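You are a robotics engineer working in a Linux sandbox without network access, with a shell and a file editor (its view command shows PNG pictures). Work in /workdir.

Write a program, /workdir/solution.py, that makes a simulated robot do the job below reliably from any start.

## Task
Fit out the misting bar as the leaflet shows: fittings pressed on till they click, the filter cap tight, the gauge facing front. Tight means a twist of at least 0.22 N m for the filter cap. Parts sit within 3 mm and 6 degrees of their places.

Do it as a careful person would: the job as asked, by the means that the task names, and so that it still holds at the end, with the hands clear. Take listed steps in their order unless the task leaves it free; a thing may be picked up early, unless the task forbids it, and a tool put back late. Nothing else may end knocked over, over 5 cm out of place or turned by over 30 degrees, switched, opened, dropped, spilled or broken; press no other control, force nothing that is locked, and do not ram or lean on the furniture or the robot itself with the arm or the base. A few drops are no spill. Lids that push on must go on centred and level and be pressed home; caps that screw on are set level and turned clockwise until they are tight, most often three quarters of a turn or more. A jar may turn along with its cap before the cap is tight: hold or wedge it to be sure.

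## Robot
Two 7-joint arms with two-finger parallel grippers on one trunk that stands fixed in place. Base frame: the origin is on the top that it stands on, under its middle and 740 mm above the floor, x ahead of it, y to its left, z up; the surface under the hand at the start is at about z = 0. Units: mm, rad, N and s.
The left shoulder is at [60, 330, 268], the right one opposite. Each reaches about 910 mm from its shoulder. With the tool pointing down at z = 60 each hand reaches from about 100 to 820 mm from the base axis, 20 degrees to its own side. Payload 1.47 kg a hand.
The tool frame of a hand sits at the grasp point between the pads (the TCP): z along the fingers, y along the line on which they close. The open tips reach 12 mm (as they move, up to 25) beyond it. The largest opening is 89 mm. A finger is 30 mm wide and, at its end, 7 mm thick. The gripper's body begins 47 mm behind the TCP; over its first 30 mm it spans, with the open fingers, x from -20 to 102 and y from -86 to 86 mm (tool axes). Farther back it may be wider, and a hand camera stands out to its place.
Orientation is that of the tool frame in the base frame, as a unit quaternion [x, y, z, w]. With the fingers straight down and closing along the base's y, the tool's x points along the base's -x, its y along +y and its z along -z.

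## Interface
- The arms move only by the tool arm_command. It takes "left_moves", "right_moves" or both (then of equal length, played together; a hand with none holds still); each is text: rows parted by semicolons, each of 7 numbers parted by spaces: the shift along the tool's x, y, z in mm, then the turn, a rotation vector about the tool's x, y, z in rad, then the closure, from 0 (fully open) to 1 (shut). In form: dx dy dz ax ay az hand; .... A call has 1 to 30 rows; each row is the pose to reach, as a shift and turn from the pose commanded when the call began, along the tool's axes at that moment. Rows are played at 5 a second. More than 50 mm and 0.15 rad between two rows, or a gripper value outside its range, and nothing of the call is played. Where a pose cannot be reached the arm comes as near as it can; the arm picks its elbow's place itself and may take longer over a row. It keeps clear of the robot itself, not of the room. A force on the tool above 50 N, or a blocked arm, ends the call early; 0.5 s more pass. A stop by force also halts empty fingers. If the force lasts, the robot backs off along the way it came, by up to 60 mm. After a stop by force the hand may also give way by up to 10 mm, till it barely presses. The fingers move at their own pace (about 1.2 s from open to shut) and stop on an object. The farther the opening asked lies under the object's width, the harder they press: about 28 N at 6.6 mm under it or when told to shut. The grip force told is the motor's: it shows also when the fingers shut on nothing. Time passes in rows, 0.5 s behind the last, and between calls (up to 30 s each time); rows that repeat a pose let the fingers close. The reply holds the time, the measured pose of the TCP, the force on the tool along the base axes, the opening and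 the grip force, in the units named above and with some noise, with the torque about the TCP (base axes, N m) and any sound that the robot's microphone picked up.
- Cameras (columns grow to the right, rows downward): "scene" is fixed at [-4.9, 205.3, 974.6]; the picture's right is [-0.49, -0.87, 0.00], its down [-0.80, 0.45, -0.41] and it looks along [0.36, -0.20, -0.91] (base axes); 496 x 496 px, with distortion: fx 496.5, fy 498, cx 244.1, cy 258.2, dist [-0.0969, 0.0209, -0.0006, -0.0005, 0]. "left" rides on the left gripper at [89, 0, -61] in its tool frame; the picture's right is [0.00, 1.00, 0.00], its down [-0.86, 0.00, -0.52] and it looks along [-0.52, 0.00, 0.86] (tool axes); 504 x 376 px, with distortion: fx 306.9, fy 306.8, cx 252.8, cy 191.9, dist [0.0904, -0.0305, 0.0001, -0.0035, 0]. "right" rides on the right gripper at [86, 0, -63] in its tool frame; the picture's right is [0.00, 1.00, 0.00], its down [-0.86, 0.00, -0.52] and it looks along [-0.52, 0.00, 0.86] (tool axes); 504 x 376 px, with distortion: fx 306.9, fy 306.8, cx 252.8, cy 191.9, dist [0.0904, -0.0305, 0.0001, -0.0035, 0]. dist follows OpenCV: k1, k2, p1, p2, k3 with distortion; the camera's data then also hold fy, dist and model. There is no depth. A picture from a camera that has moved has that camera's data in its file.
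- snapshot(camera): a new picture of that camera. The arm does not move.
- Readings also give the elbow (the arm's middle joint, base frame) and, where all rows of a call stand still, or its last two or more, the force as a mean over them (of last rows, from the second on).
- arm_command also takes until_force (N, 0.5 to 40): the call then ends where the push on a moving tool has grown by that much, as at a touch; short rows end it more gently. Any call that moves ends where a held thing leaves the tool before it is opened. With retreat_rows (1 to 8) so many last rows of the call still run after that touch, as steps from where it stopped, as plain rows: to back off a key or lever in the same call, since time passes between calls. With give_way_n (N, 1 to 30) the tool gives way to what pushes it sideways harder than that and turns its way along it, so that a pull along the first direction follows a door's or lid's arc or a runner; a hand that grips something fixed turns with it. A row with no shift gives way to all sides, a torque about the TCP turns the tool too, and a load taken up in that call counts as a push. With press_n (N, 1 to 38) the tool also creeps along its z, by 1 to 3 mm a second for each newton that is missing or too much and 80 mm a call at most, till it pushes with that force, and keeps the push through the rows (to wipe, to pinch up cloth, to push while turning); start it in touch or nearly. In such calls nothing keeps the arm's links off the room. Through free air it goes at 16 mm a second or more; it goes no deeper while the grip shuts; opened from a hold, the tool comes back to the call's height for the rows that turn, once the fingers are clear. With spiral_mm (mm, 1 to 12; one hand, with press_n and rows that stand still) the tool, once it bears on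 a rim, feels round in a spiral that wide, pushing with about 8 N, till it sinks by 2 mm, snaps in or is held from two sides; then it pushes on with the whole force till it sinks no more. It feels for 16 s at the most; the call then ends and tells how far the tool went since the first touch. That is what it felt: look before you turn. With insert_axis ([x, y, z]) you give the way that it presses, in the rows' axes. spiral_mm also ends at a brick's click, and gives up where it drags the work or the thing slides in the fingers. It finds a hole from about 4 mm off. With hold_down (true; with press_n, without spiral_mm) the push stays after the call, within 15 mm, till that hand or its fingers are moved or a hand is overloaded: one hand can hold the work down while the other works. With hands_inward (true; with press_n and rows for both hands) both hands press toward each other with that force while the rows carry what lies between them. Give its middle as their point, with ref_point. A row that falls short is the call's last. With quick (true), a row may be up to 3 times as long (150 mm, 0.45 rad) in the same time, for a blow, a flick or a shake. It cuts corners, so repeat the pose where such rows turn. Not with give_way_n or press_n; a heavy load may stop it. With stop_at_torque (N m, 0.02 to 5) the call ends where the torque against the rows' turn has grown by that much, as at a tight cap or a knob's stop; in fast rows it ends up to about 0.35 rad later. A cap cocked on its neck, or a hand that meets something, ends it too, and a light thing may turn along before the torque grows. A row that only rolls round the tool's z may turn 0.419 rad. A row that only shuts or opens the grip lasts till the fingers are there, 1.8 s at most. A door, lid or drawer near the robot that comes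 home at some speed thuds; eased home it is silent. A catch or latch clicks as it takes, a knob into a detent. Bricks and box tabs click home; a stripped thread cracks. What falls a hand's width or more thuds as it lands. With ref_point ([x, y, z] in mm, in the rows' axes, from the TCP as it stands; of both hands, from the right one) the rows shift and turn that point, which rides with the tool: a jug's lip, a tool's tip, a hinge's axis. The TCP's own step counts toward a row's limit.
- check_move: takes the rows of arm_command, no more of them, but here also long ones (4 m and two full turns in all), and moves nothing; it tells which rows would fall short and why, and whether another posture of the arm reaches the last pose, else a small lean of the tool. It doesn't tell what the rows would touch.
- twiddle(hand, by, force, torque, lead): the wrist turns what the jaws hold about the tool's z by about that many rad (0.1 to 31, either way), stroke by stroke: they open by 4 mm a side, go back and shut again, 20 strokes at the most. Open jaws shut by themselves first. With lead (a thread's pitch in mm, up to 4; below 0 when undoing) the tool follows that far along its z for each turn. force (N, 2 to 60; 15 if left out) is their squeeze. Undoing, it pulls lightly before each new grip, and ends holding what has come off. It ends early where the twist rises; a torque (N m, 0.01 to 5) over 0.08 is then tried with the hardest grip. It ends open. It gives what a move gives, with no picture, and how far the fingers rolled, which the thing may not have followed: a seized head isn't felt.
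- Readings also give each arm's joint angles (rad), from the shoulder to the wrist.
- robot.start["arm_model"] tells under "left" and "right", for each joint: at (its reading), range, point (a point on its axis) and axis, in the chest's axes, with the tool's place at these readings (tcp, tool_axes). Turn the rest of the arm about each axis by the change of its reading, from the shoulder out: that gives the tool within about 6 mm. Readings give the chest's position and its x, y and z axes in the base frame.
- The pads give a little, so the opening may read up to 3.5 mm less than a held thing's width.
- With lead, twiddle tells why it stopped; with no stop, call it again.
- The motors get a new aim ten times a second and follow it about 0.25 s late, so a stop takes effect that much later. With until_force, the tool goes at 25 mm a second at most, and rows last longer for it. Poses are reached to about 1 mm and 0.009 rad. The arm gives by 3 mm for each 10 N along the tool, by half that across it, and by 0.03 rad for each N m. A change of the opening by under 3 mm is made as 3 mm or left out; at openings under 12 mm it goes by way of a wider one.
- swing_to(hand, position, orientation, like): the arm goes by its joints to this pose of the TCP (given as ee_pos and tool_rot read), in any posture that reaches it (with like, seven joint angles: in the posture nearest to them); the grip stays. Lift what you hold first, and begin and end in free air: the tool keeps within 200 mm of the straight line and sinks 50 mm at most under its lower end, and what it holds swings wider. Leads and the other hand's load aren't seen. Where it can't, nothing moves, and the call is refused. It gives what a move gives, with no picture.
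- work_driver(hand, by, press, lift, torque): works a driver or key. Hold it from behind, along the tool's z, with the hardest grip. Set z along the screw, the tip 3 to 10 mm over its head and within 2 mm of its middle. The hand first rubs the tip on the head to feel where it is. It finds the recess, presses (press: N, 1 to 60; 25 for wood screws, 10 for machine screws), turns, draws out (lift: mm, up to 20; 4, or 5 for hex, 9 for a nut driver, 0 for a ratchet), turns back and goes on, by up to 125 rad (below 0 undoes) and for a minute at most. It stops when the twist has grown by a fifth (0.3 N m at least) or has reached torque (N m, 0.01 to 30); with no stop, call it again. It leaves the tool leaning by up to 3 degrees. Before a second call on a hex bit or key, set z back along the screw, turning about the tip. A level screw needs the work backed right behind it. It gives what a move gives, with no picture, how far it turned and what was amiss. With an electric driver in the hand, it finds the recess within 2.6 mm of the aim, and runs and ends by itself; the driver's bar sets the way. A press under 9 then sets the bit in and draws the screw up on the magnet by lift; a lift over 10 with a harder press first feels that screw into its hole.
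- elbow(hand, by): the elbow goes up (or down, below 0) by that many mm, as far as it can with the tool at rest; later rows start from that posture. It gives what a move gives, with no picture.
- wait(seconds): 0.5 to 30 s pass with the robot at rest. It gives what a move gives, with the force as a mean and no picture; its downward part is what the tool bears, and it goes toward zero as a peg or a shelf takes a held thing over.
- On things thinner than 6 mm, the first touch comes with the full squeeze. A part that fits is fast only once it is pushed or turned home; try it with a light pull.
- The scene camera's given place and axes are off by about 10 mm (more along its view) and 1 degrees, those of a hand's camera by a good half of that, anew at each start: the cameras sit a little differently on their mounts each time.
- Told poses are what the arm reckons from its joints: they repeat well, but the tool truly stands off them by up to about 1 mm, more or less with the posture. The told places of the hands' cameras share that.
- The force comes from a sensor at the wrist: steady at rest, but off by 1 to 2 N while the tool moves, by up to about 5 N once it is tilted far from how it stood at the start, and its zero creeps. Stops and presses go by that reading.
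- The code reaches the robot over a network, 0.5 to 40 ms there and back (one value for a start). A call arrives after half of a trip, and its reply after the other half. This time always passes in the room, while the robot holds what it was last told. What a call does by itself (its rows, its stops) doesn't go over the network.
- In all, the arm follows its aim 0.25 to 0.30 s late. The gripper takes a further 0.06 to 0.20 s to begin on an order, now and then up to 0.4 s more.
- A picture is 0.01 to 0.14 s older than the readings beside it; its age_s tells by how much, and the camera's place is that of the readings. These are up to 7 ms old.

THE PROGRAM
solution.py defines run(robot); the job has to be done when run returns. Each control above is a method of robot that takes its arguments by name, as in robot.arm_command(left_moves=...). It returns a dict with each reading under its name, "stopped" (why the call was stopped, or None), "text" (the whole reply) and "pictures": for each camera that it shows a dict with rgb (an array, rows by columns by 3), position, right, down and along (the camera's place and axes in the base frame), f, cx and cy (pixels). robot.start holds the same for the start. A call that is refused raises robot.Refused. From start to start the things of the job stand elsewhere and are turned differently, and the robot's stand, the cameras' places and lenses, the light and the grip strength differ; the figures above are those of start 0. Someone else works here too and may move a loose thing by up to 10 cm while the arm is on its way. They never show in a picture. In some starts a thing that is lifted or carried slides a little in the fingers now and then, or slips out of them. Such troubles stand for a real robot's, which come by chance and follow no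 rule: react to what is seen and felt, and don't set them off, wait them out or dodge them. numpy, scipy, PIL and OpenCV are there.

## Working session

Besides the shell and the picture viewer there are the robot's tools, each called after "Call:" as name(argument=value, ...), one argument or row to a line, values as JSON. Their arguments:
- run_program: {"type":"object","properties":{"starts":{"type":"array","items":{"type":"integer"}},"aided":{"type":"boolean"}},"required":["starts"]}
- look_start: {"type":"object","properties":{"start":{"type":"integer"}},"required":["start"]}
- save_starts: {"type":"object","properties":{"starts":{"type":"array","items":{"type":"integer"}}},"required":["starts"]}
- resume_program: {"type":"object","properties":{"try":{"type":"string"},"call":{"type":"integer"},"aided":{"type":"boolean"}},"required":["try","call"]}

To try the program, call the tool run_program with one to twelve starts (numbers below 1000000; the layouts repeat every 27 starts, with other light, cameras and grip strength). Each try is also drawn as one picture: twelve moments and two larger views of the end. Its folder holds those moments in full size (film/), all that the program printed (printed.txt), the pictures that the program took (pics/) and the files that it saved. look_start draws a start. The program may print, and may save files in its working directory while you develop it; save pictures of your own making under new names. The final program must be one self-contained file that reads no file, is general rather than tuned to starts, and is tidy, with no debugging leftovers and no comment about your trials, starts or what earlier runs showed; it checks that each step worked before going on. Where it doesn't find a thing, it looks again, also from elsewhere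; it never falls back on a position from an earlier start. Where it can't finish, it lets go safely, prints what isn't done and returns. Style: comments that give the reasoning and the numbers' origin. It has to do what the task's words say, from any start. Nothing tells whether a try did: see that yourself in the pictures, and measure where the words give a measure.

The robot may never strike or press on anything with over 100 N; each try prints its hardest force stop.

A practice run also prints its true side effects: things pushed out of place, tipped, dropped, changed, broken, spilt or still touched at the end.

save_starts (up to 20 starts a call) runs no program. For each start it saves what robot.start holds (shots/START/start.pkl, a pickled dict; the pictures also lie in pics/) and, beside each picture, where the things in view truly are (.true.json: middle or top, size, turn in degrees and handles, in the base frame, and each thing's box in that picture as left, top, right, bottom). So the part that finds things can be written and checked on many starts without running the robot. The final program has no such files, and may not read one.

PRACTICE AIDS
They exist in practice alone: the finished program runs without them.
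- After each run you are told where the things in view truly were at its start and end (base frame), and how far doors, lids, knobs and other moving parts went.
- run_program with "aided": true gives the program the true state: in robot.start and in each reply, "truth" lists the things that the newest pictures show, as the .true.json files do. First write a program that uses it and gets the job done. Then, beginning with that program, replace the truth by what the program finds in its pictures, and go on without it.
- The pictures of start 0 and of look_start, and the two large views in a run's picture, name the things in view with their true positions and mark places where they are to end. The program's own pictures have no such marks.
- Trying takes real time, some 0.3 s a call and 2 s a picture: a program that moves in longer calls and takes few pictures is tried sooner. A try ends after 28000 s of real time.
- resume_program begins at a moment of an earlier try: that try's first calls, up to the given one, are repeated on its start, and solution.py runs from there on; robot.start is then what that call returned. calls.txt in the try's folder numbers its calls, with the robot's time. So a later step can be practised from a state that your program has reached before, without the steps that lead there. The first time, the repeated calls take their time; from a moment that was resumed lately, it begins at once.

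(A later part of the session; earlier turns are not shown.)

```bash
cd /workdir && cat src/e_hand.py
```

```text
# --------------------------------------------------------------------------------------
# Moving a hand.
# --------------------------------------------------------------------------------------


BERTH = 20.0  # the room that is kept on the way through free air
LOOKING_DOWN = leaning_tools(circle(12), np.array([0, 17, 34]) * DEG, circle(6))
LOOKING_ACROSS = leaning_tools(circle(18), np.array([25, 37, 50]) * DEG, circle(12))


def told_camera(picture):
    axes = np.column_stack([picture["right"], picture["down"], picture["along"]])
    return pose(picture["position"], Rotation.from_matrix(axes).as_matrix())


class Hand:
    """One arm with its gripper and camera. `link.reply` holds the newest readings."""

    def __init__(self, side, link):
        self.side, self.link, self.robot = side, link, link.robot
        start = link.reply
        chest = pose(start["chest position"], np.transpose(start["chest axes"]))
        self.chain = Chain(link.robot.start["arm_model"][side], chest)
        self.outward = np.sign(self.chain.shoulder[1])
        self.commanded, self.opening = self.pose, WIDEST  # what was last asked for
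        self.trail = []  # the postures that it has swung from since it left its rest
        self.part, self.grasp = None, None  # what it holds, and that part's pose in the tool frame
        self.taken, self.hold, self.origin = None, None, None  # what it last went for, how, and from where
        self.aim, self.mishaps = self.pose, []  # the pose it last made for, and those that failed
        self.mount = inverse(self.pose) @ told_camera(start["pictures"][side])
        self.correction = pose()  # from the camera's told place to its true one
        self.calibrated, self.casts = False, []

    def reading(self, name):
        return np.array(self.link.reply[f"{self.side}_{name}"], float)

    @property
    def pose(self):
        return pose(self.reading("ee_pos"), Rotation.from_quat(self.reading("tool_rot")).as_matrix())

    @property
    def joints(self):
        return self.reading("joint angles")

    @property
    def gap(self):
        return float(self.reading("finger_gap"))

    @property
    def force(self):
        return self.reading("contact_force")

    @property
    def torque(self):
        """About the vertical."""
        return self.reading("wrist_torque")[2]

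    @property
    def foot_height(self):
        """The height of the lowest point of what it holds."""
        return np.inf if self.part is None else carry(self.pose @ self.grasp, self.part.shape.corners)[:, 2].min()

    def order(self, control, **arguments):
        """Calls a control and returns why it stopped, unless what was held has gone."""
        stopped = self.link.call(control, **arguments)["stopped"]
        if self.part is not None and self.opening == 0 and self.gap < min(self.hold.width - 5, 8):
            part, self.part = self.part, None
            part.whereabouts = self.pose[:3, 3]
            raise Slipped(f"the {part.name} slipped out")
        return stopped

    def play(self, steps, **options):
        """Plays rows of shifts and turns along the tool's axes; returns why they stopped."""
        closure = np.clip(1 - self.opening / WIDEST, 0, 1)
        rows = ";".join(" ".join(f"{v:.4f}" for v in (*step, closure)) for step in steps)
        stopped = self.order("arm_command", **{f"{self.side}_moves": rows}, **options)
        self.commanded = self.pose if stopped or "ref_point" in options else self.commanded @ twist(steps[-1])
        return stopped

    def rows_to(self, target, stride):
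        """Rows count from the commanded pose. Where the hand has not followed that as closely
        as it does in free air, they are reckoned from where it is."""
        lag = step_of(inverse(self.commanded) @ self.pose)
        step = step_of(inverse(self.commanded if length(lag[:3]) < 1.5 and length(lag[3:]) < 0.015 else self.pose) @ target)
        count = int(np.clip(np.ceil(max(length(step[:3]) / stride, length(step[3:]) / 0.12)), 1, 30))
        return np.outer(np.arange(1, count + 1) / count, step)

    def glide(self, target, stride=40.0):
        """A straight move through free air."""
        stopped = self.play(self.rows_to(target, stride))
        if stopped or length(self.pose[:3, 3] - target[:3, 3]) > 5:
            raise Setback(f"the {self.side} hand did not get there: {stopped or 'out of reach'}")

    def feel(self, target, force, stride=3.0):
        """A slow straight move that ends at a touch; returns whether there was one."""
        return bool(self.play(self.rows_to(target, stride), until_force=force))

    def shift(self, by, rows=1, **options):
        """A step along the base axes from the commanded pose, for use under load."""
        step = np.r_[self.pose[:3, :3].T @ by, 0, 0, 0]
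        return self.play(np.outer(np.arange(1, rows + 1) / rows, step), **options)

    def roll(self, by, sink=0.0, pace=0.12, **options):
        """Turns the hand about its own axis, by `pace` rad a row, while it advances along it."""
        rows = int(abs(by) / pace) + 1
        return self.play(np.outer(np.arange(1, rows + 1) / rows, [0, 0, sink, 0, 0, by]), **options)

    def swivel(self, by, pivot, **options):
        """Turns the hand about the vertical through a pivot."""
        rows = int(abs(by) / 0.12) + 1
        return self.play(np.outer(np.arange(1, rows + 1) / rows, np.r_[0, 0, 0, by * self.pose[2, :3]]),
                         ref_point=carry(inverse(self.pose), pivot).tolist(), **options)

    def grip(self, opening):
        if abs(opening - self.opening) > 0.5:
            self.opening = opening
            self.play(np.zeros((1, 6)))

    def lower(self, target, force=6.0):
        """A straight move toward things, slow enough to stop at one that was not seen."""
        if self.feel(target, force, 25.0) or length(self.pose[:3, 3] - target[:3, 3]) > 5:
            raise Setback(f"something is in the {self.side} hand's way")

    def rise(self, height):
        """Straight up by that much, or as far as the arm goes with ease. The way up from a
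        thing, which was planned for, is gone in any case."""
        easy = self.chain.tool_at(self.chain.perch(self.joints, height))[2, 3] - self.chain.tool_at(self.joints)[2, 3]
        height = max(easy, min(height, HOVER - 20))
        if height > 5 and self.play(self.rows_to(raised(self.pose, height), 40)):
            raise Setback(f"the {self.side} hand was stopped on its way up")

    def relax(self):
        """Takes back the arm's push: the pose that it has given way to becomes the one asked for."""
        self.play([step_of(inverse(self.commanded) @ self.pose)])

    def room(self, tools, space):
        """The room round the hand and what it holds."""
        room = space.round_hand(tools, self.gap)
        return room if self.part is None else np.minimum(room, space.round_balls(moved_balls(tools @ self.grasp, self.part.shape.balls)))

    def clear_swings(self, way, space, berth=BERTH):
        """Whether there is room for swinging through these postures."""
        stretches = zip([self.joints, *way], way)
        joints = np.vstack([np.linspace(start, stop, 3 + int(np.abs(stop - start).max() / 0.1)) for start, stop in stretches])
        tools = self.chain.forward(joints)[0]
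        # The two ends are what they are, but with the distance from them the room has to grow.
        growth = 0.1 * length(tools[:, None, :3, 3] - tools[[0, -1], :3, 3]) - 4
        rooms = (np.minimum(self.room(tools, kind), self.chain.room(joints, kind)) for kind in space.kinds())
        return all(np.all(room >= np.minimum(berth, (room[[0, -1]] + growth).min(1))) for room in rooms)

    def legs(self, start, stop):
        """The stops that a swing needs, since the robot keeps within 200 mm of the straight
        line and sinks 50 mm at most."""
        places = self.chain.forward(np.linspace(start, stop, 21))[0][:, :3, 3]
        line = places[-1] - places[0]
        share = np.clip((places - places[0]) @ line / max(line @ line, 1e-6), 0, 1)
        if length(places - places[0] - np.outer(share, line)).max() < 160 and places[:, 2].min() > places[[0, -1], 2].min() - 35:
            return [stop]
        return self.legs(start, (start + stop) / 2) + self.legs((start + stop) / 2, stop)

    def tucked(self, joints):
        """A high, elbow-up posture, fingers down, that faces the same way as the one given."""
        wrist = self.chain.forward(joints[None])[1][0, 5] - self.chain.shoulder
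        return np.array([self.chain.axes[0, 2] * heading(wrist), -0.5, 0, 1.95, 0, np.pi - 1.45, joints[6]])

    def ways_round(self, goal, space):
        """Postures to go by: none, then ever higher ones, then chance ones near those."""
        first, last = self.tucked(self.joints), self.tucked(goal)
        between = (first + last) / 2
        yield from [[], [(2 * between + self.joints + goal) / 4], [between], [first], [last], [first, last]]
        for _ in range(60):
            vias = [first, last] + RANDOM.uniform(0, 0.6, (2, 1)) * [self.joints - first, goal - last] + RANDOM.normal(0, 0.25, (2, 7))
            vias[:, 1] = np.maximum(vias[:, 1], -0.8)  # leaning farther back, the robot picks a posture of its own
            tools = self.chain.forward(vias)[0]
            if np.isfinite(self.chain.strain(vias)).all() and tools[:, 2, 3].min() > 200 and self.room(tools, space).min() > BERTH:
                yield list(vias)

    def travel(self, goal, space):
        """Swings to a posture; returns whether there was a way that the robot accepts."""
        refusals = 0
        for way in self.ways_round(goal, space):
            if refusals < 5 and self.clear_swings([*way, goal], space):
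                try:
                    for stretch in zip([self.joints, *way], [*way, goal]):
                        for joints in self.legs(*stretch):
                            self.swing(joints)
                    return True
                except self.robot.Refused:
                    refusals += 1
        return False

    def swing(self, joints):
        if np.abs(joints - self.joints).max() < 0.01:
            return
        tool, start = self.chain.tool_at(joints), self.joints
        try:
            stopped = self.order("swing_to", hand=self.side, position=tool[:3, 3].tolist(), like=joints.tolist(),
                                 orientation=Rotation.from_matrix(tool[:3, :3]).as_quat().tolist())
            self.commanded = self.pose if stopped else tool
        except self.robot.Refused:
            if self.part is None:
                raise
            stopped = self.steer(joints)
        self.trail.append(start)
        if stopped:
            raise Setback(f"the {self.side} hand's swing was stopped: {stopped}")

    def steer(self, joints):
        """With a load the robot refuses some swings that are clear. Plain rows then take the
        tool along the same path, in batches that turn it by well under half a turn."""
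        tools = self.chain.forward(np.linspace(self.joints, joints, 200))[0]
        steps = step_of(inverse(tools[:-1]) @ tools[1:])
        progress = np.cumsum(np.maximum(length(steps[:, :3]) / 30, length(steps[:, 3:]) / 0.09))
        tools = tools[[*np.flatnonzero(np.diff(progress // 1)) + 1, -1]]
        for first in range(0, len(tools), 15):
            batch = tools[first:first + 15]
            stopped = self.play(step_of(inverse(self.commanded) @ batch))
            if stopped or length(self.pose[:3, 3] - batch[-1, :3, 3]) > 10:
                return stopped or "out of reach"

    def step_back(self, space):
        """Undoes the last swing, which needs less room than a new way; returns whether that could be done."""
        if not self.trail or not self.clear_swings(self.trail[-1:], space, 4):
            return False
        self.swing(self.trail[-1])
        del self.trail[-2:]
        return True

    def viewpoints(self, tools, target, distances, space, dislike):
        """The best postures, with the tool in one of these orientations, from which the camera
        sees a point; `dislike` rates lines of sight."""
        # The target is put 9 degrees off the picture's middle, on the side away from the fingers.
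        sights = (tools @ self.mount)[:, :3, :3] @ unit([0, -0.16, 1])
        which, distance = grid(range(len(tools)), distances)
        tools, cost = tools[which], dislike(sights)[which] + distance / 100
        tools[:, :3, 3] = target - sights[which] * distance[:, None] - tools[:, :3, :3] @ self.mount[:3, 3]
        good = np.flatnonzero(np.isfinite(cost))
        good = good[self.room(tools[good], space) >= BERTH]
        joints, strain = self.chain.postures(tools[good], space)
        cost = cost[good] + strain + 0.25 * np.abs(joints - self.joints).max(1)
        return [joints[k] for k in np.argsort(cost)[:5] if np.isfinite(cost[k])]

    def as_obstacle(self, joints):
        """Balls round the arm in a posture and round what it holds."""
        load = moved_balls(self.chain.tool_at(joints) @ self.grasp, self.part.shape.balls) if self.part else NO_BALLS
        return np.vstack([self.chain.arm_balls(joints), load])

    def rest_posture(self):
        """Curled up and turned to the back, which leaves the other arm most room."""
        return np.array([self.chain.axes[0, 2] * self.outward * 155 * DEG, -0.1, 0, 1.85, 0, 2.1, self.joints[6]])

    def distrust(self, tools):
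        """A cost for poses like those in which things went wrong before."""
        cost = np.zeros(len(tools))
        for failed in self.mishaps:
            change = step_of(inverse(failed) @ tools)
            cost += 4 * np.exp(-(length(change[:, :3]) / 50) ** 2 - (length(change[:, 3:]) / (25 * DEG)) ** 2)
        return cost


class Link:
    """Passes calls to the robot and keeps the newest readings and sounds."""

    def __init__(self, robot):
        self.robot, self.reply, self.sounds = robot, robot.start, []

    def call(self, name, **arguments):
        self.reply = getattr(self.robot, name)(**arguments)
        if self.reply.get("heard"):
            self.sounds.append(str(self.reply["heard"]))
        return self.reply
```

```bash
cd /workdir && cat src/h_job.py
```

```text
# --------------------------------------------------------------------------------------
# The job.
# --------------------------------------------------------------------------------------

# Where a part goes, in the stand's frame: its foot when home; how far above that the foot first
# meets the mouth, is surely inside it, and is let go; the yaws that will do; and the push that
# may be used to get it there. That stays under the 15 N at which a chamfer shoves the stand aside,
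# but a nozzle is tight from its mouth on, and takes up to half of its fit's 45 N before it holds.
ANY_YAW = circle(24)
Seat = namedtuple("Seat", "foot mouth inside loose yaws push", defaults=(ANY_YAW, 13))
SPIGOT_HOME, NOZZLE_DEPTH = 37.2, 9.2


def socket(x, y):
    return Seat((x, y, SPIGOT_HOME), RING_TOP - SPIGOT_HOME, 7.0, 2.0)


SEATS = {  # in the leaflet's order
    **{f"{colour} riser": socket(RINGS[colour], ROW) for colour in RISERS},
    **{f"{colour} nozzle": Seat((RINGS[colour], ROW, SPIGOT_HOME + tall - NOZZLE_DEPTH), NOZZLE_DEPTH, 6.0, 1.0, push=22) for colour, tall in RISERS.items()},
    "stopper": socket(RINGS["white"], ROW),
    "screen": Seat((HOUSING, -ROW, 35), 39, 34, 18),
    "cap": Seat((HOUSING, -ROW, 63), 22, 13, 7),  # it passes over the screen and bears 10 mm above home
    "coupling": Seat((INLET, -ROW, 44), 18, 13.5, 10),
    "tap": Seat((TAP_STEM, -ROW, 47), 10.5, 5.5, 2.0, circle(6)),
    "gauge": socket(GAUGE_SOCKET, -ROW),
}
NEEDS = {**{f"{colour} nozzle": f"{colour} riser" for colour in RISERS}, "cap": "screen"}
AWKWARD = 7.0  # the cost of a plan with a level hand, or with several joints near their limits
SIGHTING_GAP = 20.0  # between a foot and its mouth, so that pictures from the side tell them apart
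HARDEST_PUSH = 46.5  # push fits take up to 45 N, and the arm stops itself at 50
PITCH, STROKE = 3.0, -150 * DEG  # the cap's thread; clockwise from above
TIGHT = 0.36  # N m: well over the 0.22 asked for, and under the 0.6 at which the pads slip


# For turning the gauge: the pads on its two faces, 5 mm past the middle of the dial.
DIAL_HOLDS = [Hold(pose(DIAL[:3, 3]) @ turn(UP, flip) @ turn(Y, lean * DEG) @ pose(UP * (5 + tip_reach(20))) @ FINGERS_DOWN, 20, 32, 32, 0)
              for lean in (0, -20, 20, -35, 35) for flip in (0, np.pi)]


class Fitter(Bench):
    """Takes the parts to the stand and makes them fast."""

    def __init__(self, robot):
        super().__init__(robot)
        self.yaws = {name: seat.yaws for name, seat in SEATS.items()}

    def home(self, part, rise=0.0):
        return self.stand.pose @ pose(np.add(SEATS[part.name].foot, rise * UP))

    def seat_goals(self, part):
        """The poses in which a part may be let go on the stand, and their costs. Where the
        fingers can't follow a spigot all the way in, it drops the rest by itself."""
        rise, yaw = grid([0, 4, 7.5] if part.spigot else [0], self.yaws[part.name])
        return raised(self.home(part, SEATS[part.name].loose) @ turn(UP, yaw), rise), 0.25 * rise

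    def arrive(self, way):
        """Goes to a perch straight above a way's pose, high enough to pass over the stand."""
        hand, hand.aim = way.hand, way.frame @ way.hold.tool
        joints = hand.chain.perch(way.joints, OVER_STAND - HOVER - min(way.frame[2, 3], (way.frame @ way.hold.tool)[2, 3] - 25))
        if not (self.go(hand, joints) or self.go(hand, way.joints)):
            raise Setback(f"no free way for the {hand.side} hand")
        if hand.part is None:
            hand.grip(way.opening)

    def leave(self):
        self.hand.rise(OVER_STAND + 25 - min(self.hand.pose[2, 3], self.hand.foot_height + 25))

    # ---- Taking and carrying

    def take(self, part, way):
        hand, hold = way.hand, way.hold
        part.pose, hand.taken = way.frame, part
        self.arrive(way)
        for height in (45, 30):
            self.check_surroundings(part.middle, part)
            tool = part.pose @ hold.tool
            if self.space(hand, part).round_hand(tool[None], way.opening)[0] < -1:
                raise Setback(f"no room to take the {part.name} after all")
            hand.lower(backed(tool, height))
        touched = hand.feel(tool, 4)
        if hand.pose[2, 3] > tool[2, 3] + 2.5:  # held up by something, or by the robot's care for itself
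            raise Setback(f"the fingers don't get down to the {part.name}")
        if touched:
            hand.glide(raised(hand.pose, 0.7))
        hand.grip(0)
        # The pads give by up to 3.5 mm, and a nozzle's hexagon may lie flats or corners out.
        if not -4.5 < hand.gap - hold.width < 3:
            raise Setback(f"the fingers did not close on the {part.name} as planned")
        # The pads centre and square the part; only its place along them is as it lay.
        slack = step_of(inverse(hand.pose) @ tool) * [1, 0, 1, 0, 1, 0]
        hand.part, hand.hold, hand.grasp, hand.origin = part, hold, twist(slack) @ inverse(hold.tool), part.pose
        part.pose, part.mounted = None, None
        self.link.sounds.clear()
        hand.glide(backed(hand.pose, 30), 8)
        self.leave()

    def bring_over(self, goals, level, focus=None):
        """Takes what is held over the best of the goals that `goals()` gives, and down till its
        origin is at a level. Returns that goal, the opening to let go with and a last picture."""
        hand, part = self.hand, self.hand.part
        for _ in range(3):
            # What was planned with 1 mm to spare still holds when the grasp is that much off.
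            way, = best_ways(hand, self.space(hand), [hand.hold._replace(tool=inverse(hand.grasp))], *goals(), MARGIN - 2.5)
            if way is None:
                break
            chosen = np.abs(goals()[0] - way.frame).sum((1, 2)).argmin()
            self.arrive(way)
            try:
                self.check_surroundings(way.frame[:3, 3], focus)
                hand.lower(raised(goals()[0][chosen], level - way.frame[2, 3]) @ inverse(hand.grasp))
                view = self.check_surroundings(way.frame[:3, 3], focus)
                return goals()[0][chosen], way.opening, view
            except Moved as trouble:
                self.leave()
                self.catch_up(trouble.things)
                self.park(self.other(hand))
                self.hand = hand
        raise Setback(f"the {part.name} can't be brought to its place as it is held")

    def sight_load(self, own_view):
        """Measures how the held part stands over its seat. The hand's own camera sees it too
        nearly from above for that, so the other hand looks from new sides till the foot's place
        is sure. Returns False if it can't be made out; it then keeps the grasp it was thought to have."""
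        hand, part, others = self.hand, self.hand.part, self.things(self.stand)
        taken, grasp = [own_view], hand.grasp
        usable = list(filter(None, [own_view.of_load(part, self.stand, others)]))
        try:
            while len(taken) < 5 and (view := self.watch(taken)):
                taken.append(view)
                usable += filter(None, [view.of_load(part, self.stand, others)])
                if len(usable) >= 2:
                    found, score = locate_load(usable, part, hand.grasp)
                    grasp = found if score > MATCHED else hand.grasp
                    if len(usable) >= 3 and score > 0.35 and doubt(usable, part.shape, grasp) < 0.3:
                        break
        finally:
            self.park(self.other(hand))
        seen, hand.grasp = grasp is not hand.grasp, grasp
        return seen

    def set_down(self, tool, hardest):
        """Lowers what is held by touch; returns how far the hand stays above the pose given.
        Stopped in a chamfer, it gives way to the side and pushes on, ever harder up to a limit."""
        hand = self.hand
        free = hand.force
        for force in (7, 7, *range(7, hardest, 3), *[hardest] * 3) if hand.feel(tool, 4, 2) and hardest else ():
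            push, above = hand.force - free, hand.pose[2, 3] - tool[2, 3]
            if above < 1 or self.clicked():
                break
            hand.shift(0.25 * push * [1, 1, 0] - min(0.5 * (force - push[2]), 2.5) * UP)
        if length(hand.force - free) > 3:
            hand.relax()
        return hand.pose[2, 3] - tool[2, 3]

    def let_go(self, opening):
        hand = self.hand
        hand.grip(max(opening, hand.gap + 6))
        part, hand.part = hand.part, None
        if part is not None and part.mounted is None:
            part.pose = hand.pose @ hand.grasp
        hand.glide(raised(hand.pose, 20), 8)
        self.leave()
        if part is not None and self.space(hand).round_hand(hand.pose[None], 0)[0] > 0:
            hand.grip(0)
            if hand.gap > 8:  # it has toppled and wedged itself between the pads
                hand.part, part.pose, part.mounted = part, None, None
                raise Setback(f"the {part.name} has not left the fingers")

    def lay_down(self, frames):
        """Puts what is held down in one of these poses, on the table or in a rack."""
        hand, part = self.hand, self.hand.part
        racked = part.spigot > 0 and frames[0, 2, 2] > 0.96 and Space(self.things()).ground(frames[0, :3, 3]) == RACK_TOP
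        goal, opening, _ = self.bring_over(lambda: (frames, 0.0), frames[0, 2, 3] + 10 + part.spigot * racked)
        if self.set_down(raised(goal, 0 if racked else -25) @ inverse(hand.grasp), 13 * racked) > (8 if racked else 33):
            self.leave()
            raise Setback(f"the {part.name} can't be put down there")
        self.let_go(opening)
        self.find(part)

    def insert(self, part):
        """Lowers what is held into its seat as far as it goes without force, and lets go."""
        hand, seat = self.hand, SEATS[part.name]
        mouth = seat.foot[2] + seat.mouth
        for attempt in range(5):
            goal, opening, view = self.bring_over(lambda: self.seat_goals(part), mouth + SIGHTING_GAP, self.stand)
            seen = self.sight_load(view)
            tool = goal @ inverse(hand.grasp)
            if not seen:  # another side is tried before it goes by touch alone
                hand.mishaps.append(hand.aim)
            # A part that has slid far in the fingers needs a new plan and a new look.
            as_planned = angle(tool[:3, 2], hand.pose[:3, 2]) < 8 * DEG and self.space(hand).round_hand(tool[None], hand.gap)[0] > MARGIN - 3
            if as_planned and (seen or attempt > 0):
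                hand.lower(raised(tool, mouth + 5 - goal[2, 3]))
                short = self.set_down(tool, seat.push)
                if short < 1.5 or goal[2, 3] + short < seat.foot[2] + seat.inside or self.clicked():
                    part.mounted = inverse(self.stand.pose) @ raised(goal, short)
                    self.restack()
                    if part.name == "cap":
                        self.start_thread(part, opening)
                    return self.let_go(opening)
                hand.mishaps.append(hand.aim)
            self.leave()
        raise Setback(f"the {part.name} does not find its seat")

    def start_thread(self, cap, opening):
        """Up to a quarter turn under a light push, so that the cap has caught before it is let go."""
        hand = self.hand
        free, = free_turns(hand, self.space(hand, cap), hand.pose[None], hand.joints[None], np.array([opening]), cap.middle, -90 * DEG)
        hand.shift(-2.5 * UP)
        hand.swivel(-free, cap.middle, stop_at_torque=0.25)

    def lay_out(self, part, limit, hemmed_in):
        """A plan to lay a part out anew, so that it can then be mounted for less than the limit:
        the way to take it and the poses to put it in. None if there is no such plan."""
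        plans = []
        for rest in resting_poses(self, part):
            way = best_move(self, part, part.pose, rest @ part.twins)
            then = way and best_move(self, part, rest, *self.seat_goals(part))
            if then and max(way.cost, then.cost) < limit:
                plans.append((way.cost + then.cost, way, rest @ part.twins))
            if len(plans) == 4:
                break
        if not plans and hemmed_in:  # then it is just fetched out into the open as it lies
            for place in free_places(self, part, part.middle):
                frames = put_at(place + 6 * UP, part, turn(UP, circle(12)) @ part.pose)
                way = best_move(self, part, part.pose, (frames[:, None] @ part.twins).reshape(-1, 4, 4))
                plans += [(way.cost, way, (frames[:, None] @ part.twins).reshape(-1, 4, 4))] if way else []
        return min(plans, key=lambda plan: plan[0])[1:] if plans else None

    def mount(self, part):
        """Brings a part to its seat. If it lies badly, it is first laid out anew, or else a
        neighbour that is in the way."""
        moved = []
        for _ in range(5):
            if part.name == "gauge":
                self.choose_yaws(part)
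            way = best_move(self, part, part.pose, *self.seat_goals(part))
            if way is None:
                part.holds += chance_holds(self, part)
            if way is None or (way.cost > AWKWARD and part not in moved):
                near = [p for p in self.parts if p.pose is not None and p.mounted is None and length(p.middle - part.middle) < 110]
                near = [part] if way else sorted(set(near) - set(moved) | {part}, key=lambda p: length(p.middle - part.middle))
                plans = ((p, self.lay_out(p, way.cost - 1.5 if way else np.inf, not way and p not in moved)) for p in near)
                mover, plan = next(((p, plan) for p, plan in plans if plan), (None, None))
                if plan:
                    self.take(mover, plan[0])
                    self.lay_down(plan[1])
                    moved.append(mover)
                    continue
            if way:
                self.take(part, way)
                return self.insert(part)
            break
        part.whereabouts, part.pose = part.middle, None  # it may have been seen wrongly
        raise Setback(f"the {part.name} can't be got hold of")

    # ---- Making fast

    def come_over(self, part, way):
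        """Goes over a mounted part and sights the stand from there; returns the tool's goal."""
        self.arrive(way)
        before = self.stand.pose
        self.check_surroundings(part.middle, self.stand)
        return self.stand.pose @ inverse(before) @ way.frame @ way.hold.tool

    def touch_top(self, part):
        """Sets shut fingertips on a mounted part, and so finds out how high it stands. Returns
        their pose on it when it is home, or None if it is not in its seat after all."""
        seat = SEATS[part.name]
        way = self.best_way_on(part, pressing_holds(part), self.home(part) @ turn(UP, ANY_YAW))
        hand = way.hand
        tool = self.come_over(part, way)
        hand.lower(raised(tool, min(seat.mouth, 22) + 8))
        self.free = hand.force
        touched, above = hand.feel(raised(tool, -7), 3, 2), hand.pose[2, 3] - tool[2, 3]
        touched &= above > -4.2  # the tap's bare stem ends 5.5 mm under its grip's top
        part.mounted[2, 3] = seat.foot[2] + above
        self.restack()
        if touched and above < seat.inside + 3:
            return tool
        # It has gone, or it stands on the rim and is to be taken from there.
        part.whereabouts, part.pose, part.mounted = part.middle, part.pose if touched else None, None

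    def in_seat(self, part):
        found = self.touch_top(part) is not None
        self.leave()
        return found

    def best_way_on(self, part, holds, frames):
        ways = [cheapest(best_ways(hand, self.space(hand, part), holds, frames, 0.4 * (hand is not self.hand))) for hand in self.hands]
        if not any(ways):
            raise Setback(f"no hand gets at the {part.name} on the stand")
        return cheapest(ways)

    def press(self, part):
        """Pushes a part home with the fingertips, in steps of about 5 N, till it clicks. The
        arm drifts sideways as it pushes, so each step also steers back onto the axis."""
        tool, hand = self.touch_top(part), self.hand
        if tool is None:
            raise Setback(f"the {part.name} is not in its seat")
        limit, lowest = (8, 1.2) if part.name == "screen" else (HARDEST_PUSH, -5)  # the screen only slides in
        start, given, stopped = hand.pose[:3, 3], np.zeros(3), None
        for _ in range(30):
            push, height = hand.force - self.free, hand.pose[2, 3] - tool[2, 3]
            if self.clicked() or push[2] > limit or height < lowest:
                break
            step = (start - hand.pose[:3, 3] + 0.35 * push) * [1, 1, 0] - UP * min(3.5, (limit + 1.5 - push[2]) * 0.45)
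            given += step
            if stopped := hand.shift(step):
                given[:] = 0  # a stop takes the push back by itself
                break
        # Without a click, it must have been at its height when home from the first, and stand firm there.
        firm = (stopped or push[2] > limit) and start[2] - tool[2, 3] < min(0.8, height + 1.2)
        done = height < 1.8 if part.name == "screen" else self.clicked() or firm
        hand.shift(10 * UP - given, 5)
        self.leave()
        if not done:
            raise Setback(f"the {part.name} did not click")

    def clicked(self):
        return any("snap" in sound or "click" in sound for sound in self.link.sounds)

    def ways_to_turn(self, part, holds, frames, by):
        """The ways to hold a part on the stand for a turn, each with how much of it it allows."""
        options = []
        for hand in self.hands:
            space = self.space(hand, part)
            which, where, tools, opening, cost = clear_ways(space, holds, frames, 0.0)
            joints, strain = hand.chain.postures(tools, space, HOVER)
            cost += 0.3 * strain + 0.3 * (hand is not self.hand) + hand.distrust(tools)
            narrow = np.array([hold.narrow for hold in holds])[which]
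            free = free_turns(hand, space, tools, joints, narrow, frames[0, :3, 3], by)
            options += [(Way(cost[k] + 3 * (abs(by) - free[k]), hand, holds[which[k]], frames[where[k]], joints[k], narrow[k]), free[k])
                        for k in np.flatnonzero(np.isfinite(cost) & (free > min(abs(by) - 0.01, 20 * DEG)))]
        return options

    def grip_to_turn(self, part, holds, by):
        """Takes hold of a mounted part in the way that allows most of a turn; returns that way
        and how far it allows."""
        options = self.ways_to_turn(part, holds, part.pose @ part.twins, by)
        if not options:
            if part.name == "gauge":  # it is still loose, and can be put in anew
                part.mounted = None
            raise Setback(f"no hand gets at the {part.name} to turn it")
        way, free = min(options, key=lambda option: option[0].cost)
        tool = self.come_over(part, way)
        way.hand.lower(raised(tool, 25))
        way.hand.lower(tool, 4)
        way.hand.grip(0)
        if abs(way.hand.gap - way.hold.width) > 4:
            raise Setback(f"the fingers did not close on the {part.name}")
        return way, np.sign(by) * free

    def screw_on(self, cap):
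        """Turns the cap down stroke by stroke till the twist rises, then degree by degree."""
        hold = Hold(pose(UP * (7 + tip_reach(48.4))) @ FINGERS_DOWN, 48.4, 57, 57, 0)
        _, stroke = self.grip_to_turn(cap, [hold], STROKE)
        hand = self.hand
        start, lowest = hand.pose, (self.home(cap, -1) @ hold.tool)[2, 3]
        slack, twist_now, turned = hand.torque, 0.0, 0.0
        hand.shift(-2.5 * UP)  # a light push lets the thread take
        while twist_now < TIGHT and turned < 5.5 * 2 * np.pi:
            sink = min(-stroke / (2 * np.pi) * PITCH, max(hand.pose[2, 3] - lowest, 0))
            if hand.roll(-stroke, sink, stop_at_torque=0.25):
                # A stop springs back a little, so the twist is read at rest.
                for _ in range(14):
                    hand.play([[0, 0, 0, 0, 0, 1 * DEG]] * 3)
                    twist_now = max(twist_now, hand.torque - slack)
                    if twist_now > TIGHT:
                        break
            turned += angle(start[:3, 0], hand.pose[:3, 0])
            if twist_now > 0.27:  # tight enough, even if a weak grip slips before TIGHT
                break
            hand.grip(hold.narrow)
            hand.roll(-angle(start[:3, 0], hand.pose[:3, 0]), pace=0.4)
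            hand.glide(pose((*start[:2, 3], hand.pose[2, 3]), start[:3, :3]))
            slack = hand.torque
            hand.grip(0)
        self.let_go(hold.narrow)
        if not self.in_seat(cap) or cap.mounted[2, 3] > SEATS["cap"].foot[2] + 2.5 or twist_now < 0.27:
            raise Setback(f"the cap is not tight and down: {twist_now:.2f} N m")

    def read_dial(self, gauge):
        """The gauge's pose by a close look, with the side that shows the needle as its face."""
        across = gauge.pose[:3, 1]
        views = self.look_with_either(carry(gauge.pose, DIAL[:3, 3]), 190, 2, dislike=lambda sights: 8 * np.maximum(0.6 - np.abs(sights @ across), 0))
        others = self.things(gauge)
        frames = [fit(views, gauge.shape, gauge.pose @ turn(UP, by * DEG), np.array([1, 1, 2, 0.01, 0.01, 0.3]), others) for by in (0, -25, 25)]
        frame = max(frames, key=lambda frame: agreement(views, gauge.shape, frame, others)[0])
        votes = []
        for view in views:
            sign = 1 if (view.eye - frame[:3, 3]) @ frame[:3, 1] < 0 else -1
            face = frame @ turn(UP, np.pi * (sign < 0)) @ DIAL @ pose(10 * UP)
            if unit(view.eye - face[:3, 3]) @ face[:3, 2] > 0.33:
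                # The needle is at least 19 % darker than the dial; the plain back varies by 2 %.
                votes.append(sign * (needle_contrast(view, face) - 0.07))
        if not votes or agreement(views, gauge.shape, frame, others)[0] < 0.24:
            raise Setback("the gauge's dial can't be made out")
        return frame @ turn(UP, np.pi * (sum(votes) < 0))

    def choose_yaws(self, gauge):
        """The gauge is turned to the front once it is in its socket. Close to a column that can
        be done only from some yaws, and then its face has to be known before it is taken."""
        def turnable(yaw):
            return self.ways_to_turn(gauge, DIAL_HOLDS, self.home(gauge, 2) @ turn(UP, [yaw]), -yaw)

        yaws = [yaw for sense in (1, -1) for yaw in takewhile(turnable, sense * ANY_YAW[1:13])]
        if len(yaws) < 24:
            self.yaws["gauge"], gauge.pose = yaws or [0], self.read_dial(gauge)

    def note_yaw(self, gauge, yaw):
        gauge.mounted = pose(gauge.mounted[:3, 3]) @ turn(UP, yaw)
        self.restack()

    def face_front(self, gauge):
        """Turns the gauge, still loose in its socket. Pictures give its yaw only to 8 degrees,
        but flat pads on its two faces square it exactly. So the hand's yaw is taken for the
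        gauge's, and the last look only shows that the face is in front and not the back."""
        squared = False
        for _ in range(6):
            yaw = heading((inverse(self.stand.pose) @ self.read_dial(gauge))[:3, 0])
            self.note_yaw(gauge, yaw)
            if squared and abs(yaw) < 20 * DEG:
                return
            way, free = self.grip_to_turn(gauge, DIAL_HOLDS, -yaw)
            hand = way.hand

            def held_yaw(near):
                held = inverse(self.stand.pose) @ hand.pose @ inverse(way.hold.tool)
                return near + (heading(held[:3, 0]) - near + np.pi / 2) % np.pi - np.pi / 2

            yaw = held_yaw(yaw)
            by = np.clip(-yaw, -abs(free) - 2 * DEG, abs(free) + 2 * DEG)
            hand.swivel(by, gauge.middle, stop_at_torque=0.2)
            yaw = held_yaw(yaw + by)
            squared = abs(yaw) < 1.5 * DEG
            self.note_yaw(gauge, yaw)
            self.let_go(way.opening)
        raise Setback("the gauge does not turn to the front")

    # ---- Setbacks

    def ways_back(self):
        """Where what is held may be put: upright where it stood, or else on a free place with the
        hand leaning as when it took it, which is sure to keep the fingers off the table."""
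        hand, part = self.hand, self.hand.part
        if hand.origin[2, 2] > 0.96 and hand.origin[2, 3] < RACK_TOP:
            yield hand.origin @ part.twins
        for place in free_places(self, part, hand.origin[:3, 3]):
            yield put_at(place + 10 * UP, part, turn(UP, ANY_YAW) @ hand.origin @ hand.hold.tool @ hand.grasp)

    def free_hand(self):
        """Gets the hand empty and clear."""
        hand = self.hand
        if hand.part is None and hand.opening == 0 and hand.gap > 3:
            hand.grip(hand.gap + 8)
        hand.shift(10 * UP)
        self.leave()
        for frames in self.ways_back() if hand.part else ():
            try:
                return self.lay_down(frames)
            except Setback:
                if hand.part is None:
                    return
        if hand.part:
            place = next(free_places(self, hand.part, hand.pose[:3, 3]), hand.origin[:3, 3])
            hand.play(hand.rows_to(pose((place - carry(hand.pose @ hand.grasp, hand.part.shape.middle)) * [1, 1, 0]) @ hand.pose, 30))
            hand.feel(raised(hand.pose, -hand.foot_height - 10), 3, 12)
            self.let_go(hand.hold.narrow)

    def recover(self, part, trouble):
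        """Frees the hand and finds out where the things now are that were being handled."""
        hand, moved = self.hand, getattr(trouble, "things", [])
        hand.mishaps += [] if moved else [hand.aim]
        self.free_hand()
        self.catch_up(moved)
        if hand.taken in self.parts and hand.taken is not part and hand.taken.mounted is None:
            self.catch_up([hand.taken])
        hand.taken, seat = None, SEATS[part.name]
        place = part.whereabouts if part.pose is None else part.middle
        from_seat = np.inf if place is None else length((place - self.home(part)[:3, 3])[:2])
        if isinstance(trouble, (Slipped, Lost)) and part.pose is None and from_seat < 50:  # it may have dropped into its seat
            part.mounted = pose(np.add(seat.foot, seat.loose * UP))
            self.restack()
        if part.mounted is not None:
            self.in_seat(part)
        elif part.pose is not None and part not in moved and from_seat > 3:
            self.find(part)

    def make_fast(self, part):
        """Takes a part from whatever state it is in to its finished one, as a piece of the stand."""
        if part.pose is None:
            self.find(part)
        if part.mounted is None:
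            self.mount(part)
        if part.name == "gauge":
            self.face_front(part)
        if part.name == "cap":
            self.screw_on(part)
        else:
            self.press(part)
        part.mounted[2, 3] = SEATS[part.name].foot[2]
        self.stand.reshape(self.stand.shape.joined(part.shape, part.mounted))
        self.parts.remove(part)

    def fit_out(self, part):
        """Does a part's step, taking it up again after each setback; returns whether it is done."""
        self.link.sounds.clear()
        self.steady.clear()
        for hand in self.hands:
            hand.mishaps.clear()
        trouble, searches = None, 0
        for _ in range(10):
            try:
                if trouble:
                    self.recover(part, trouble)
                self.make_fast(part)
                return True
            except (Setback, self.robot.Refused) as setback:
                trouble = setback
                print(f"{part.name}: {trouble}")
                searches += isinstance(trouble, Lost)
                if searches == 3:
                    break
        self.free_hand()
        return False

    def work(self, undone):
        """Does the job, and strikes each part off the list once it is fast."""
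        for part in self.parts:
            part.holds = holds_on(part)
        self.survey()
        parts = {part.name: part for part in self.parts}
        for name in SEATS:
            if NEEDS.get(name) not in undone and self.fit_out(parts[name]):
                undone.remove(name)
        for hand in self.hands:
            self.park(hand)


def run(robot):
    undone = list(SEATS)
    try:
        Fitter(robot).work(undone)
    except (Setback, robot.Refused) as trouble:
        print(f"Stopped: {trouble}")
    print("Not done: " + ", ".join(undone) if undone else "The misting bar is fitted out.")
```

```bash
cd /workdir && cat src/g_plan.py
```

```text
# --------------------------------------------------------------------------------------
# Planning holds. The hand always comes straight down and leaves straight up, but it may
# lean: a part that lies is taken by a corner of the pads with the hand leaning one way,
# and stands upright once the hand leans the other way.
# --------------------------------------------------------------------------------------

Hold = namedtuple("Hold", "tool width narrow wide cost")  # the tool's pose in the part's frame; three openings
Way = namedtuple("Way", "cost hand hold frame joints opening")  # a hold on a part that is in the pose `frame`
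MARGIN = 1.0  # the least room that is planned for round the fingers


def pad_contact(shape, tips):
    """For fingertips in each pose: the width that the pads meet, its middle along the closing
    line, the whole part's half width about that, the size of the contact and its place."""
    points = carry(inverse(tips), shape.points)
    x, y, z = np.moveaxis(points, -1, 0)
    # The hand may be over 1 mm off: what could be met sets the width, what surely is sets the size.
    between = (np.abs(x) < PAD_HALF + 1.5) & (z < 1.5)
    on_pad = (np.abs(x) < PAD_HALF - 1) & (z < -1) & (z > 1 - PAD_LENGTH)
    starts = np.flatnonzero(np.diff(shape.owner, prepend=-1))
    sides, sizes = [], []
    for out in (y, -y):
        sides.append(np.max(out, 1, where=between, initial=-99))
        crest = out > np.maximum.reduceat(out, starts, 1)[:, shape.owner] - 0.25
        touched = on_pad & crest & (out > sides[-1][:, None] - 0.7)  # the pads give by about that
        extent = [np.max(v, 1, where=touched, initial=-99) - np.min(v, 1, where=touched, initial=99) for v in (x, z)]
        sizes.append(np.hypot(*np.maximum(extent, 0)))
    middle = (sides[0] - sides[1]) / 2
    place = touched @ shape.points / np.maximum(touched.sum(1), 1)[:, None]
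    return sides[0] + sides[1], middle, np.abs(y - middle[:, None]).max(1), np.minimum(*sizes), place


def sound_holds(part, tips, overlap, kinds):
    """Of fingertips in these poses on a part, the best sound hold of each kind, both ways round."""
    width, middle, half, size, place = pad_contact(part.shape, tips)
    tools = tips @ pose(np.outer(middle, Y) - np.outer(tip_reach(width), UP))
    narrow, wide = 2 * half + 6, np.minimum(2 * half + 13, WIDEST)
    # A long contact keeps the part from swivelling; a short lever keeps its foot on aim.
    cost = 10 / np.maximum(size, 1) + 4 / overlap + length(place - part.shape.middle) / 80 + place[:, 2] / 150
    alone = Space([], np.insert(part.shape.points[::5], 3, 0, axis=1), -np.inf)
    good = np.flatnonzero((size > 3.9) & (narrow < WIDEST))
    good = good[np.argsort(cost[good])]
    good = good[np.unique(np.column_stack([kinds, width.round()])[good], axis=0, return_index=True)[1]]
    good = good[alone.beside_hand(tools[good], narrow[good]) > 2.9]
    return [Hold(tools[k] @ turn(UP, flip), width[k], narrow[k], wide[k], cost[k]) for k in good for flip in (0, np.pi)]


def holds_on(part):
    """The usual holds on a part. The pads' leading corner reaches past its axis by some
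    overlap at some station, or else the pads close on its two ends."""
    tall, overlaps = part.shape.corners[:, 2].max(), [4, 5.5, 7, 9, 11.5, 15]
    spacing = 1 + tall // 60
    roll, lean, overlap, station = grid(part.rolls, np.array([0, 15, 30, 37, 45, 60, 75, 90]) * DEG, overlaps, np.arange(3, tall + 25, spacing))
    corners = pose(np.outer(overlap, X) + np.outer(station, UP)) @ turn(Y, -lean)
    tips = turn(UP, roll) @ corners @ pose(-PAD_HALF * X) @ FINGERS_DOWN
    kinds = np.column_stack([roll, lean, overlap, station // (5 * spacing)])
    # For getting a part out of a corner, the hand may also lean a little from the foot's side.
    turned_round = (lean > 50 * DEG) & (lean < 80 * DEG)
    tips = np.concatenate([tips, turn(UP, roll[turned_round]) @ pose(tall * UP) @ turn(X, np.pi) @ turn(UP, -roll[turned_round]) @ tips[turned_round]])
    kinds = np.vstack([kinds, kinds[turned_round] * [1, -1, 1, 1]])
    roll, overlap, aside = grid(part.rolls, overlaps, [0, -5, 5, -9, 9])
    tips = np.concatenate([tips, turn(UP, roll) @ pose(np.outer(overlap, X) + np.outer(aside, Y), np.column_stack([Y, UP, X]))])
    kinds = np.vstack([kinds, np.column_stack([roll, roll - 9, overlap, aside])])
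    return sound_holds(part, tips, kinds[:, 2], kinds)


def pressing_holds(part):
    """Shut fingertips on a part's top: flat on it or, leaning, by the middle of an edge. Only
    their long edges span the screen's bore."""
    height, edges = part.shape.corners[:, 2].max(), [(X, 6.5 * Y)] + [(Y, -PAD_HALF * X)] * (part.name != "screen")
    tips = [pose()] + [turn(axis, side * lean * DEG) @ pose(side * edge) for lean in (10, 20, 30) for side in (1, -1) for axis, edge in edges]
    return [Hold(pose(height * UP) @ tip @ FINGERS_DOWN @ pose(-tip_reach(0) * UP), 0, 0, 0, 4 * angle(tip[:3, 2], UP)) for tip in tips]


def lean_cost(tools):
    """A leaning hand is less exact, and sees little with its camera on the under side. One that
    lies nearly level sweeps low over the table and is a last resort."""
    lean = angle(tools[..., :3, 2], -UP)
    cost = 0.5 * (lean / (45 * DEG)) ** 2 + 0.3 * np.maximum(-tools[..., 2, 0], 0) + 4 * (lean > 62 * DEG)
    return np.where(lean < 95 * DEG, cost, np.inf)


def clear_ways(space, holds, frames, costs, margin=MARGIN):
    """Tries each hold on a part in each pose. Returns the pairs that leave room: their holds'
    and poses' numbers, the tool's poses, the openings to come with and the costs."""
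    which, where = grid(range(len(holds)), range(len(frames)))
    tools, width, narrow, wide, _ = (np.array(column)[which] for column in zip(*holds))
    tools = frames[where] @ tools
    cost = np.broadcast_to(costs, len(frames))[where] + lean_cost(tools)
    live = np.flatnonzero(np.isfinite(cost))
    for gap in (width, narrow):
        live = live[space.under_hand(tools[live], gap[live]) > margin - 0.1]
    for gap, height in ((narrow, 0), (width, 0), (narrow, 10), (narrow, 30), (narrow, HOVER)):
        room = space.beside_hand(backed(tools[live], height), gap[live], 10)
        cost[live] += 0.6 * (1 - room / 10) ** 2
        cost[live] += np.maximum(MARGIN - room, 0)
        live = live[room > margin]
    tools, narrow, wide = tools[live], narrow[live], wide[live]
    roomy = (space.under_hand(tools, wide) > 0.9) & (space.beside_hand(tools, wide, 10) > 3)
    return which[live], where[live], tools, np.where(roomy, wide, narrow), cost[live] + 0.3 * ~roomy


def best_ways(hand, space, holds, frames, costs=0.0, margin=MARGIN):
    """For each hold the best way to have it on a part in one of these poses, or None."""
    ways = [None] * len(holds)
    which, where, tools, opening, cost = clear_ways(space, holds, frames, costs, margin)
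    joints, strain = hand.chain.postures(tools, space, HOVER)
    # A wrist near the other shoulder hems in the arm that is to look on.
    crowding = np.clip((280 - length(carry(tools, WRIST) - hand.chain.shoulder * [1, -1, 1])) / 80, 0, 2)
    cost = cost + 0.6 * strain + crowding + hand.distrust(tools)
    for k in np.argsort(-cost):
        if np.isfinite(cost[k]):
            ways[which[k]] = Way(cost[k], hand, holds[which[k]], frames[where[k]], joints[k], opening[k])
    return ways


def cheapest(ways):
    return min(filter(None, ways), key=lambda way: way.cost, default=None)


def best_move(bench, part, frame, goals, costs=0.0):
    """The best way to take a part that is in a pose, such that the same hold brings it to one
    of the goals."""
    starts = frame @ part.twins
    tools = np.array([hold.tool for hold in part.holds])
    spaces = {hand: bench.space(hand, part) for hand in bench.hands}
    # What a hold costs at the least lets the search stop early; fingertips under the table rule it out.
    placed = starts[:, None] @ tools
    tips = carry(placed, [(-PAD_HALF, 0, 25), (PAD_HALF, 0, 25)])
    least = np.where((tips[..., 2] - Space(bench.things()).ground(tips)).min(-1) > 0, lean_cost(placed), np.inf).min(0)
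    least += [hold.cost for hold in part.holds] + lean_cost(goals[:, None] @ tools).min(0)
    order = [k for k in np.argsort(least) if np.isfinite(least[k])]
    best = None
    for first in range(0, len(order), 16):
        if best and best.cost < least[order[first]] + 1:
            break
        for hand in bench.hands:
            takes = list(filter(None, best_ways(hand, spaces[hand], [part.holds[k] for k in order[first:first + 16]], starts)))
            puts = best_ways(hand, spaces[hand], [take.hold for take in takes], goals, costs) if takes else []
            extra = 0.15 * (hand is not bench.hand)  # changing hands takes time
            best = cheapest([best] + [take._replace(cost=take.cost + put.cost + take.hold.cost + extra) for take, put in zip(takes, puts) if put])
    return best


def chance_holds(bench, part):
    """More holds, drawn at random, for a part that lies where few of the usual ones have room."""
    count, space, half = 60000, Space(bench.things(part)), part.shape.middle[2]
    station, aside, overlap = RANDOM.uniform((-half, -PAD_HALF, 4), (half, PAD_HALF, 15), (count, 3)).T
    roll = RANDOM.choice(part.rolls, count) + RANDOM.choice(heading(part.twins[:, :3, 0]), count)
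    across = RANDOM.random(count) < 0.6  # the others close on its two ends
    tips = pose(np.outer(half + station * across, UP)) @ turn(UP, roll) @ turn(X, 90 * DEG * ~across)
    tips = tips @ turn(Y, RANDOM.uniform(-np.pi, np.pi, count)) @ pose(np.outer(aside, X) + np.outer(overlap, UP))
    # Most have no room even for shut fingers, which is quickly told.
    tools = part.pose @ tips @ pose(-tip_reach(0) * UP)
    likely = np.flatnonzero(lean_cost(tools) < 4)
    likely = likely[space.under_hand(tools[likely], 0) > MARGIN]
    likely = likely[space.beside_hand(tools[likely], 0, 2) > MARGIN][:3000]
    holds = sound_holds(part, tips[likely], np.minimum(overlap, PAD_HALF + 1 - np.abs(aside))[likely], likely)
    ways = [way for hand in bench.hands if holds for way in best_ways(hand, bench.space(hand, part), holds, part.pose[None]) if way]
    return [way.hold for way in sorted(ways, key=lambda way: way.cost + way.hold.cost)[:48]]


def free_places(bench, part, near):
    """The three best level places for putting a part down: roomy, near a point and the stand,
    and well away from the robot's columns."""
    space = Space(bench.things(part))
    places = np.column_stack(grid(np.arange(200, 460, 15), np.arange(-500, 501, 15), [0.]))
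    places[:, 2] = space.ground(places)
    room, elbow_room = space.from_balls(np.insert(places, 3, 0, axis=1)[:, None]), Space([], floor=-np.inf).round_points(places)
    rating = np.minimum(room, 80) + 0.4 * np.minimum(elbow_room, 210) - 0.04 * (length(places - near) + length(places - bench.stand.middle))
    rating[room < part.shape.middle[2] + 20] = -np.inf
    for _ in range(3):
        if np.isfinite(rating.max()):
            place = places[rating.argmax()]
            rating[length(places - place) < 100] = -np.inf
            yield place


def put_at(place, part, frames):
    """A part's poses in these orientations, with its middle over a place and its lowest point on it."""
    lowest = carry(frames, part.shape.corners)[..., 2].min(-1)
    return pose(place - carry(frames, part.shape.middle) * [1, 1, 0] - np.multiply.outer(lowest, UP)) @ frames


def resting_poses(bench, part):
    """Poses in which a part may be laid out anew: upright, unless it is tall, or lying."""
    under = -Y if part.name == "gauge" and part.pose[2, 1] > 0 else Y  # a dial can't be turned over in one go
    lying = twist(np.r_[0, 0, 0, swivel(part.rests[(part.rests @ under).argmax()], -UP)])
    stances = [pose()[None]] * int(part.shape.middle[2] < 30) + [turn(UP, circle(8)[[0, 4, 7, 5, 6, 1, 3, 2]]) @ lying]
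    return [frame for frames in stances for place in free_places(bench, part, part.middle) for frame in put_at(place, part, frames)]


def free_turns(hand, space, tools, joints, gap, pivot, by):
    """For a hand in each pose and posture, how much of a turn about the vertical through a
    pivot its surroundings and its joints allow. Near the last joint's limit the robot would
    contort its elbow, so 0.35 rad are kept spare there."""
    free, live, joints = np.zeros(len(tools)), np.arange(len(tools)), joints.copy()
    for turned in np.linspace(0, by, 2 + int(abs(by) / (6 * DEG))):
        poses = about(pivot, np.r_[0, 0, 0, UP * turned]) @ tools[live]
        joints[live], good = hand.chain.solve(poses, joints[live])
        good &= np.isfinite(hand.chain.strain(joints[live])) & (np.abs(joints[live, 6]) < hand.chain.high[6] - 0.35)
        good &= (space.round_hand(poses, gap[live]) > 2) & (hand.chain.room(joints[live], space) > 3)
        live = live[good]
        free[live] = abs(turned)
        if not len(live):
            break
    return free
```

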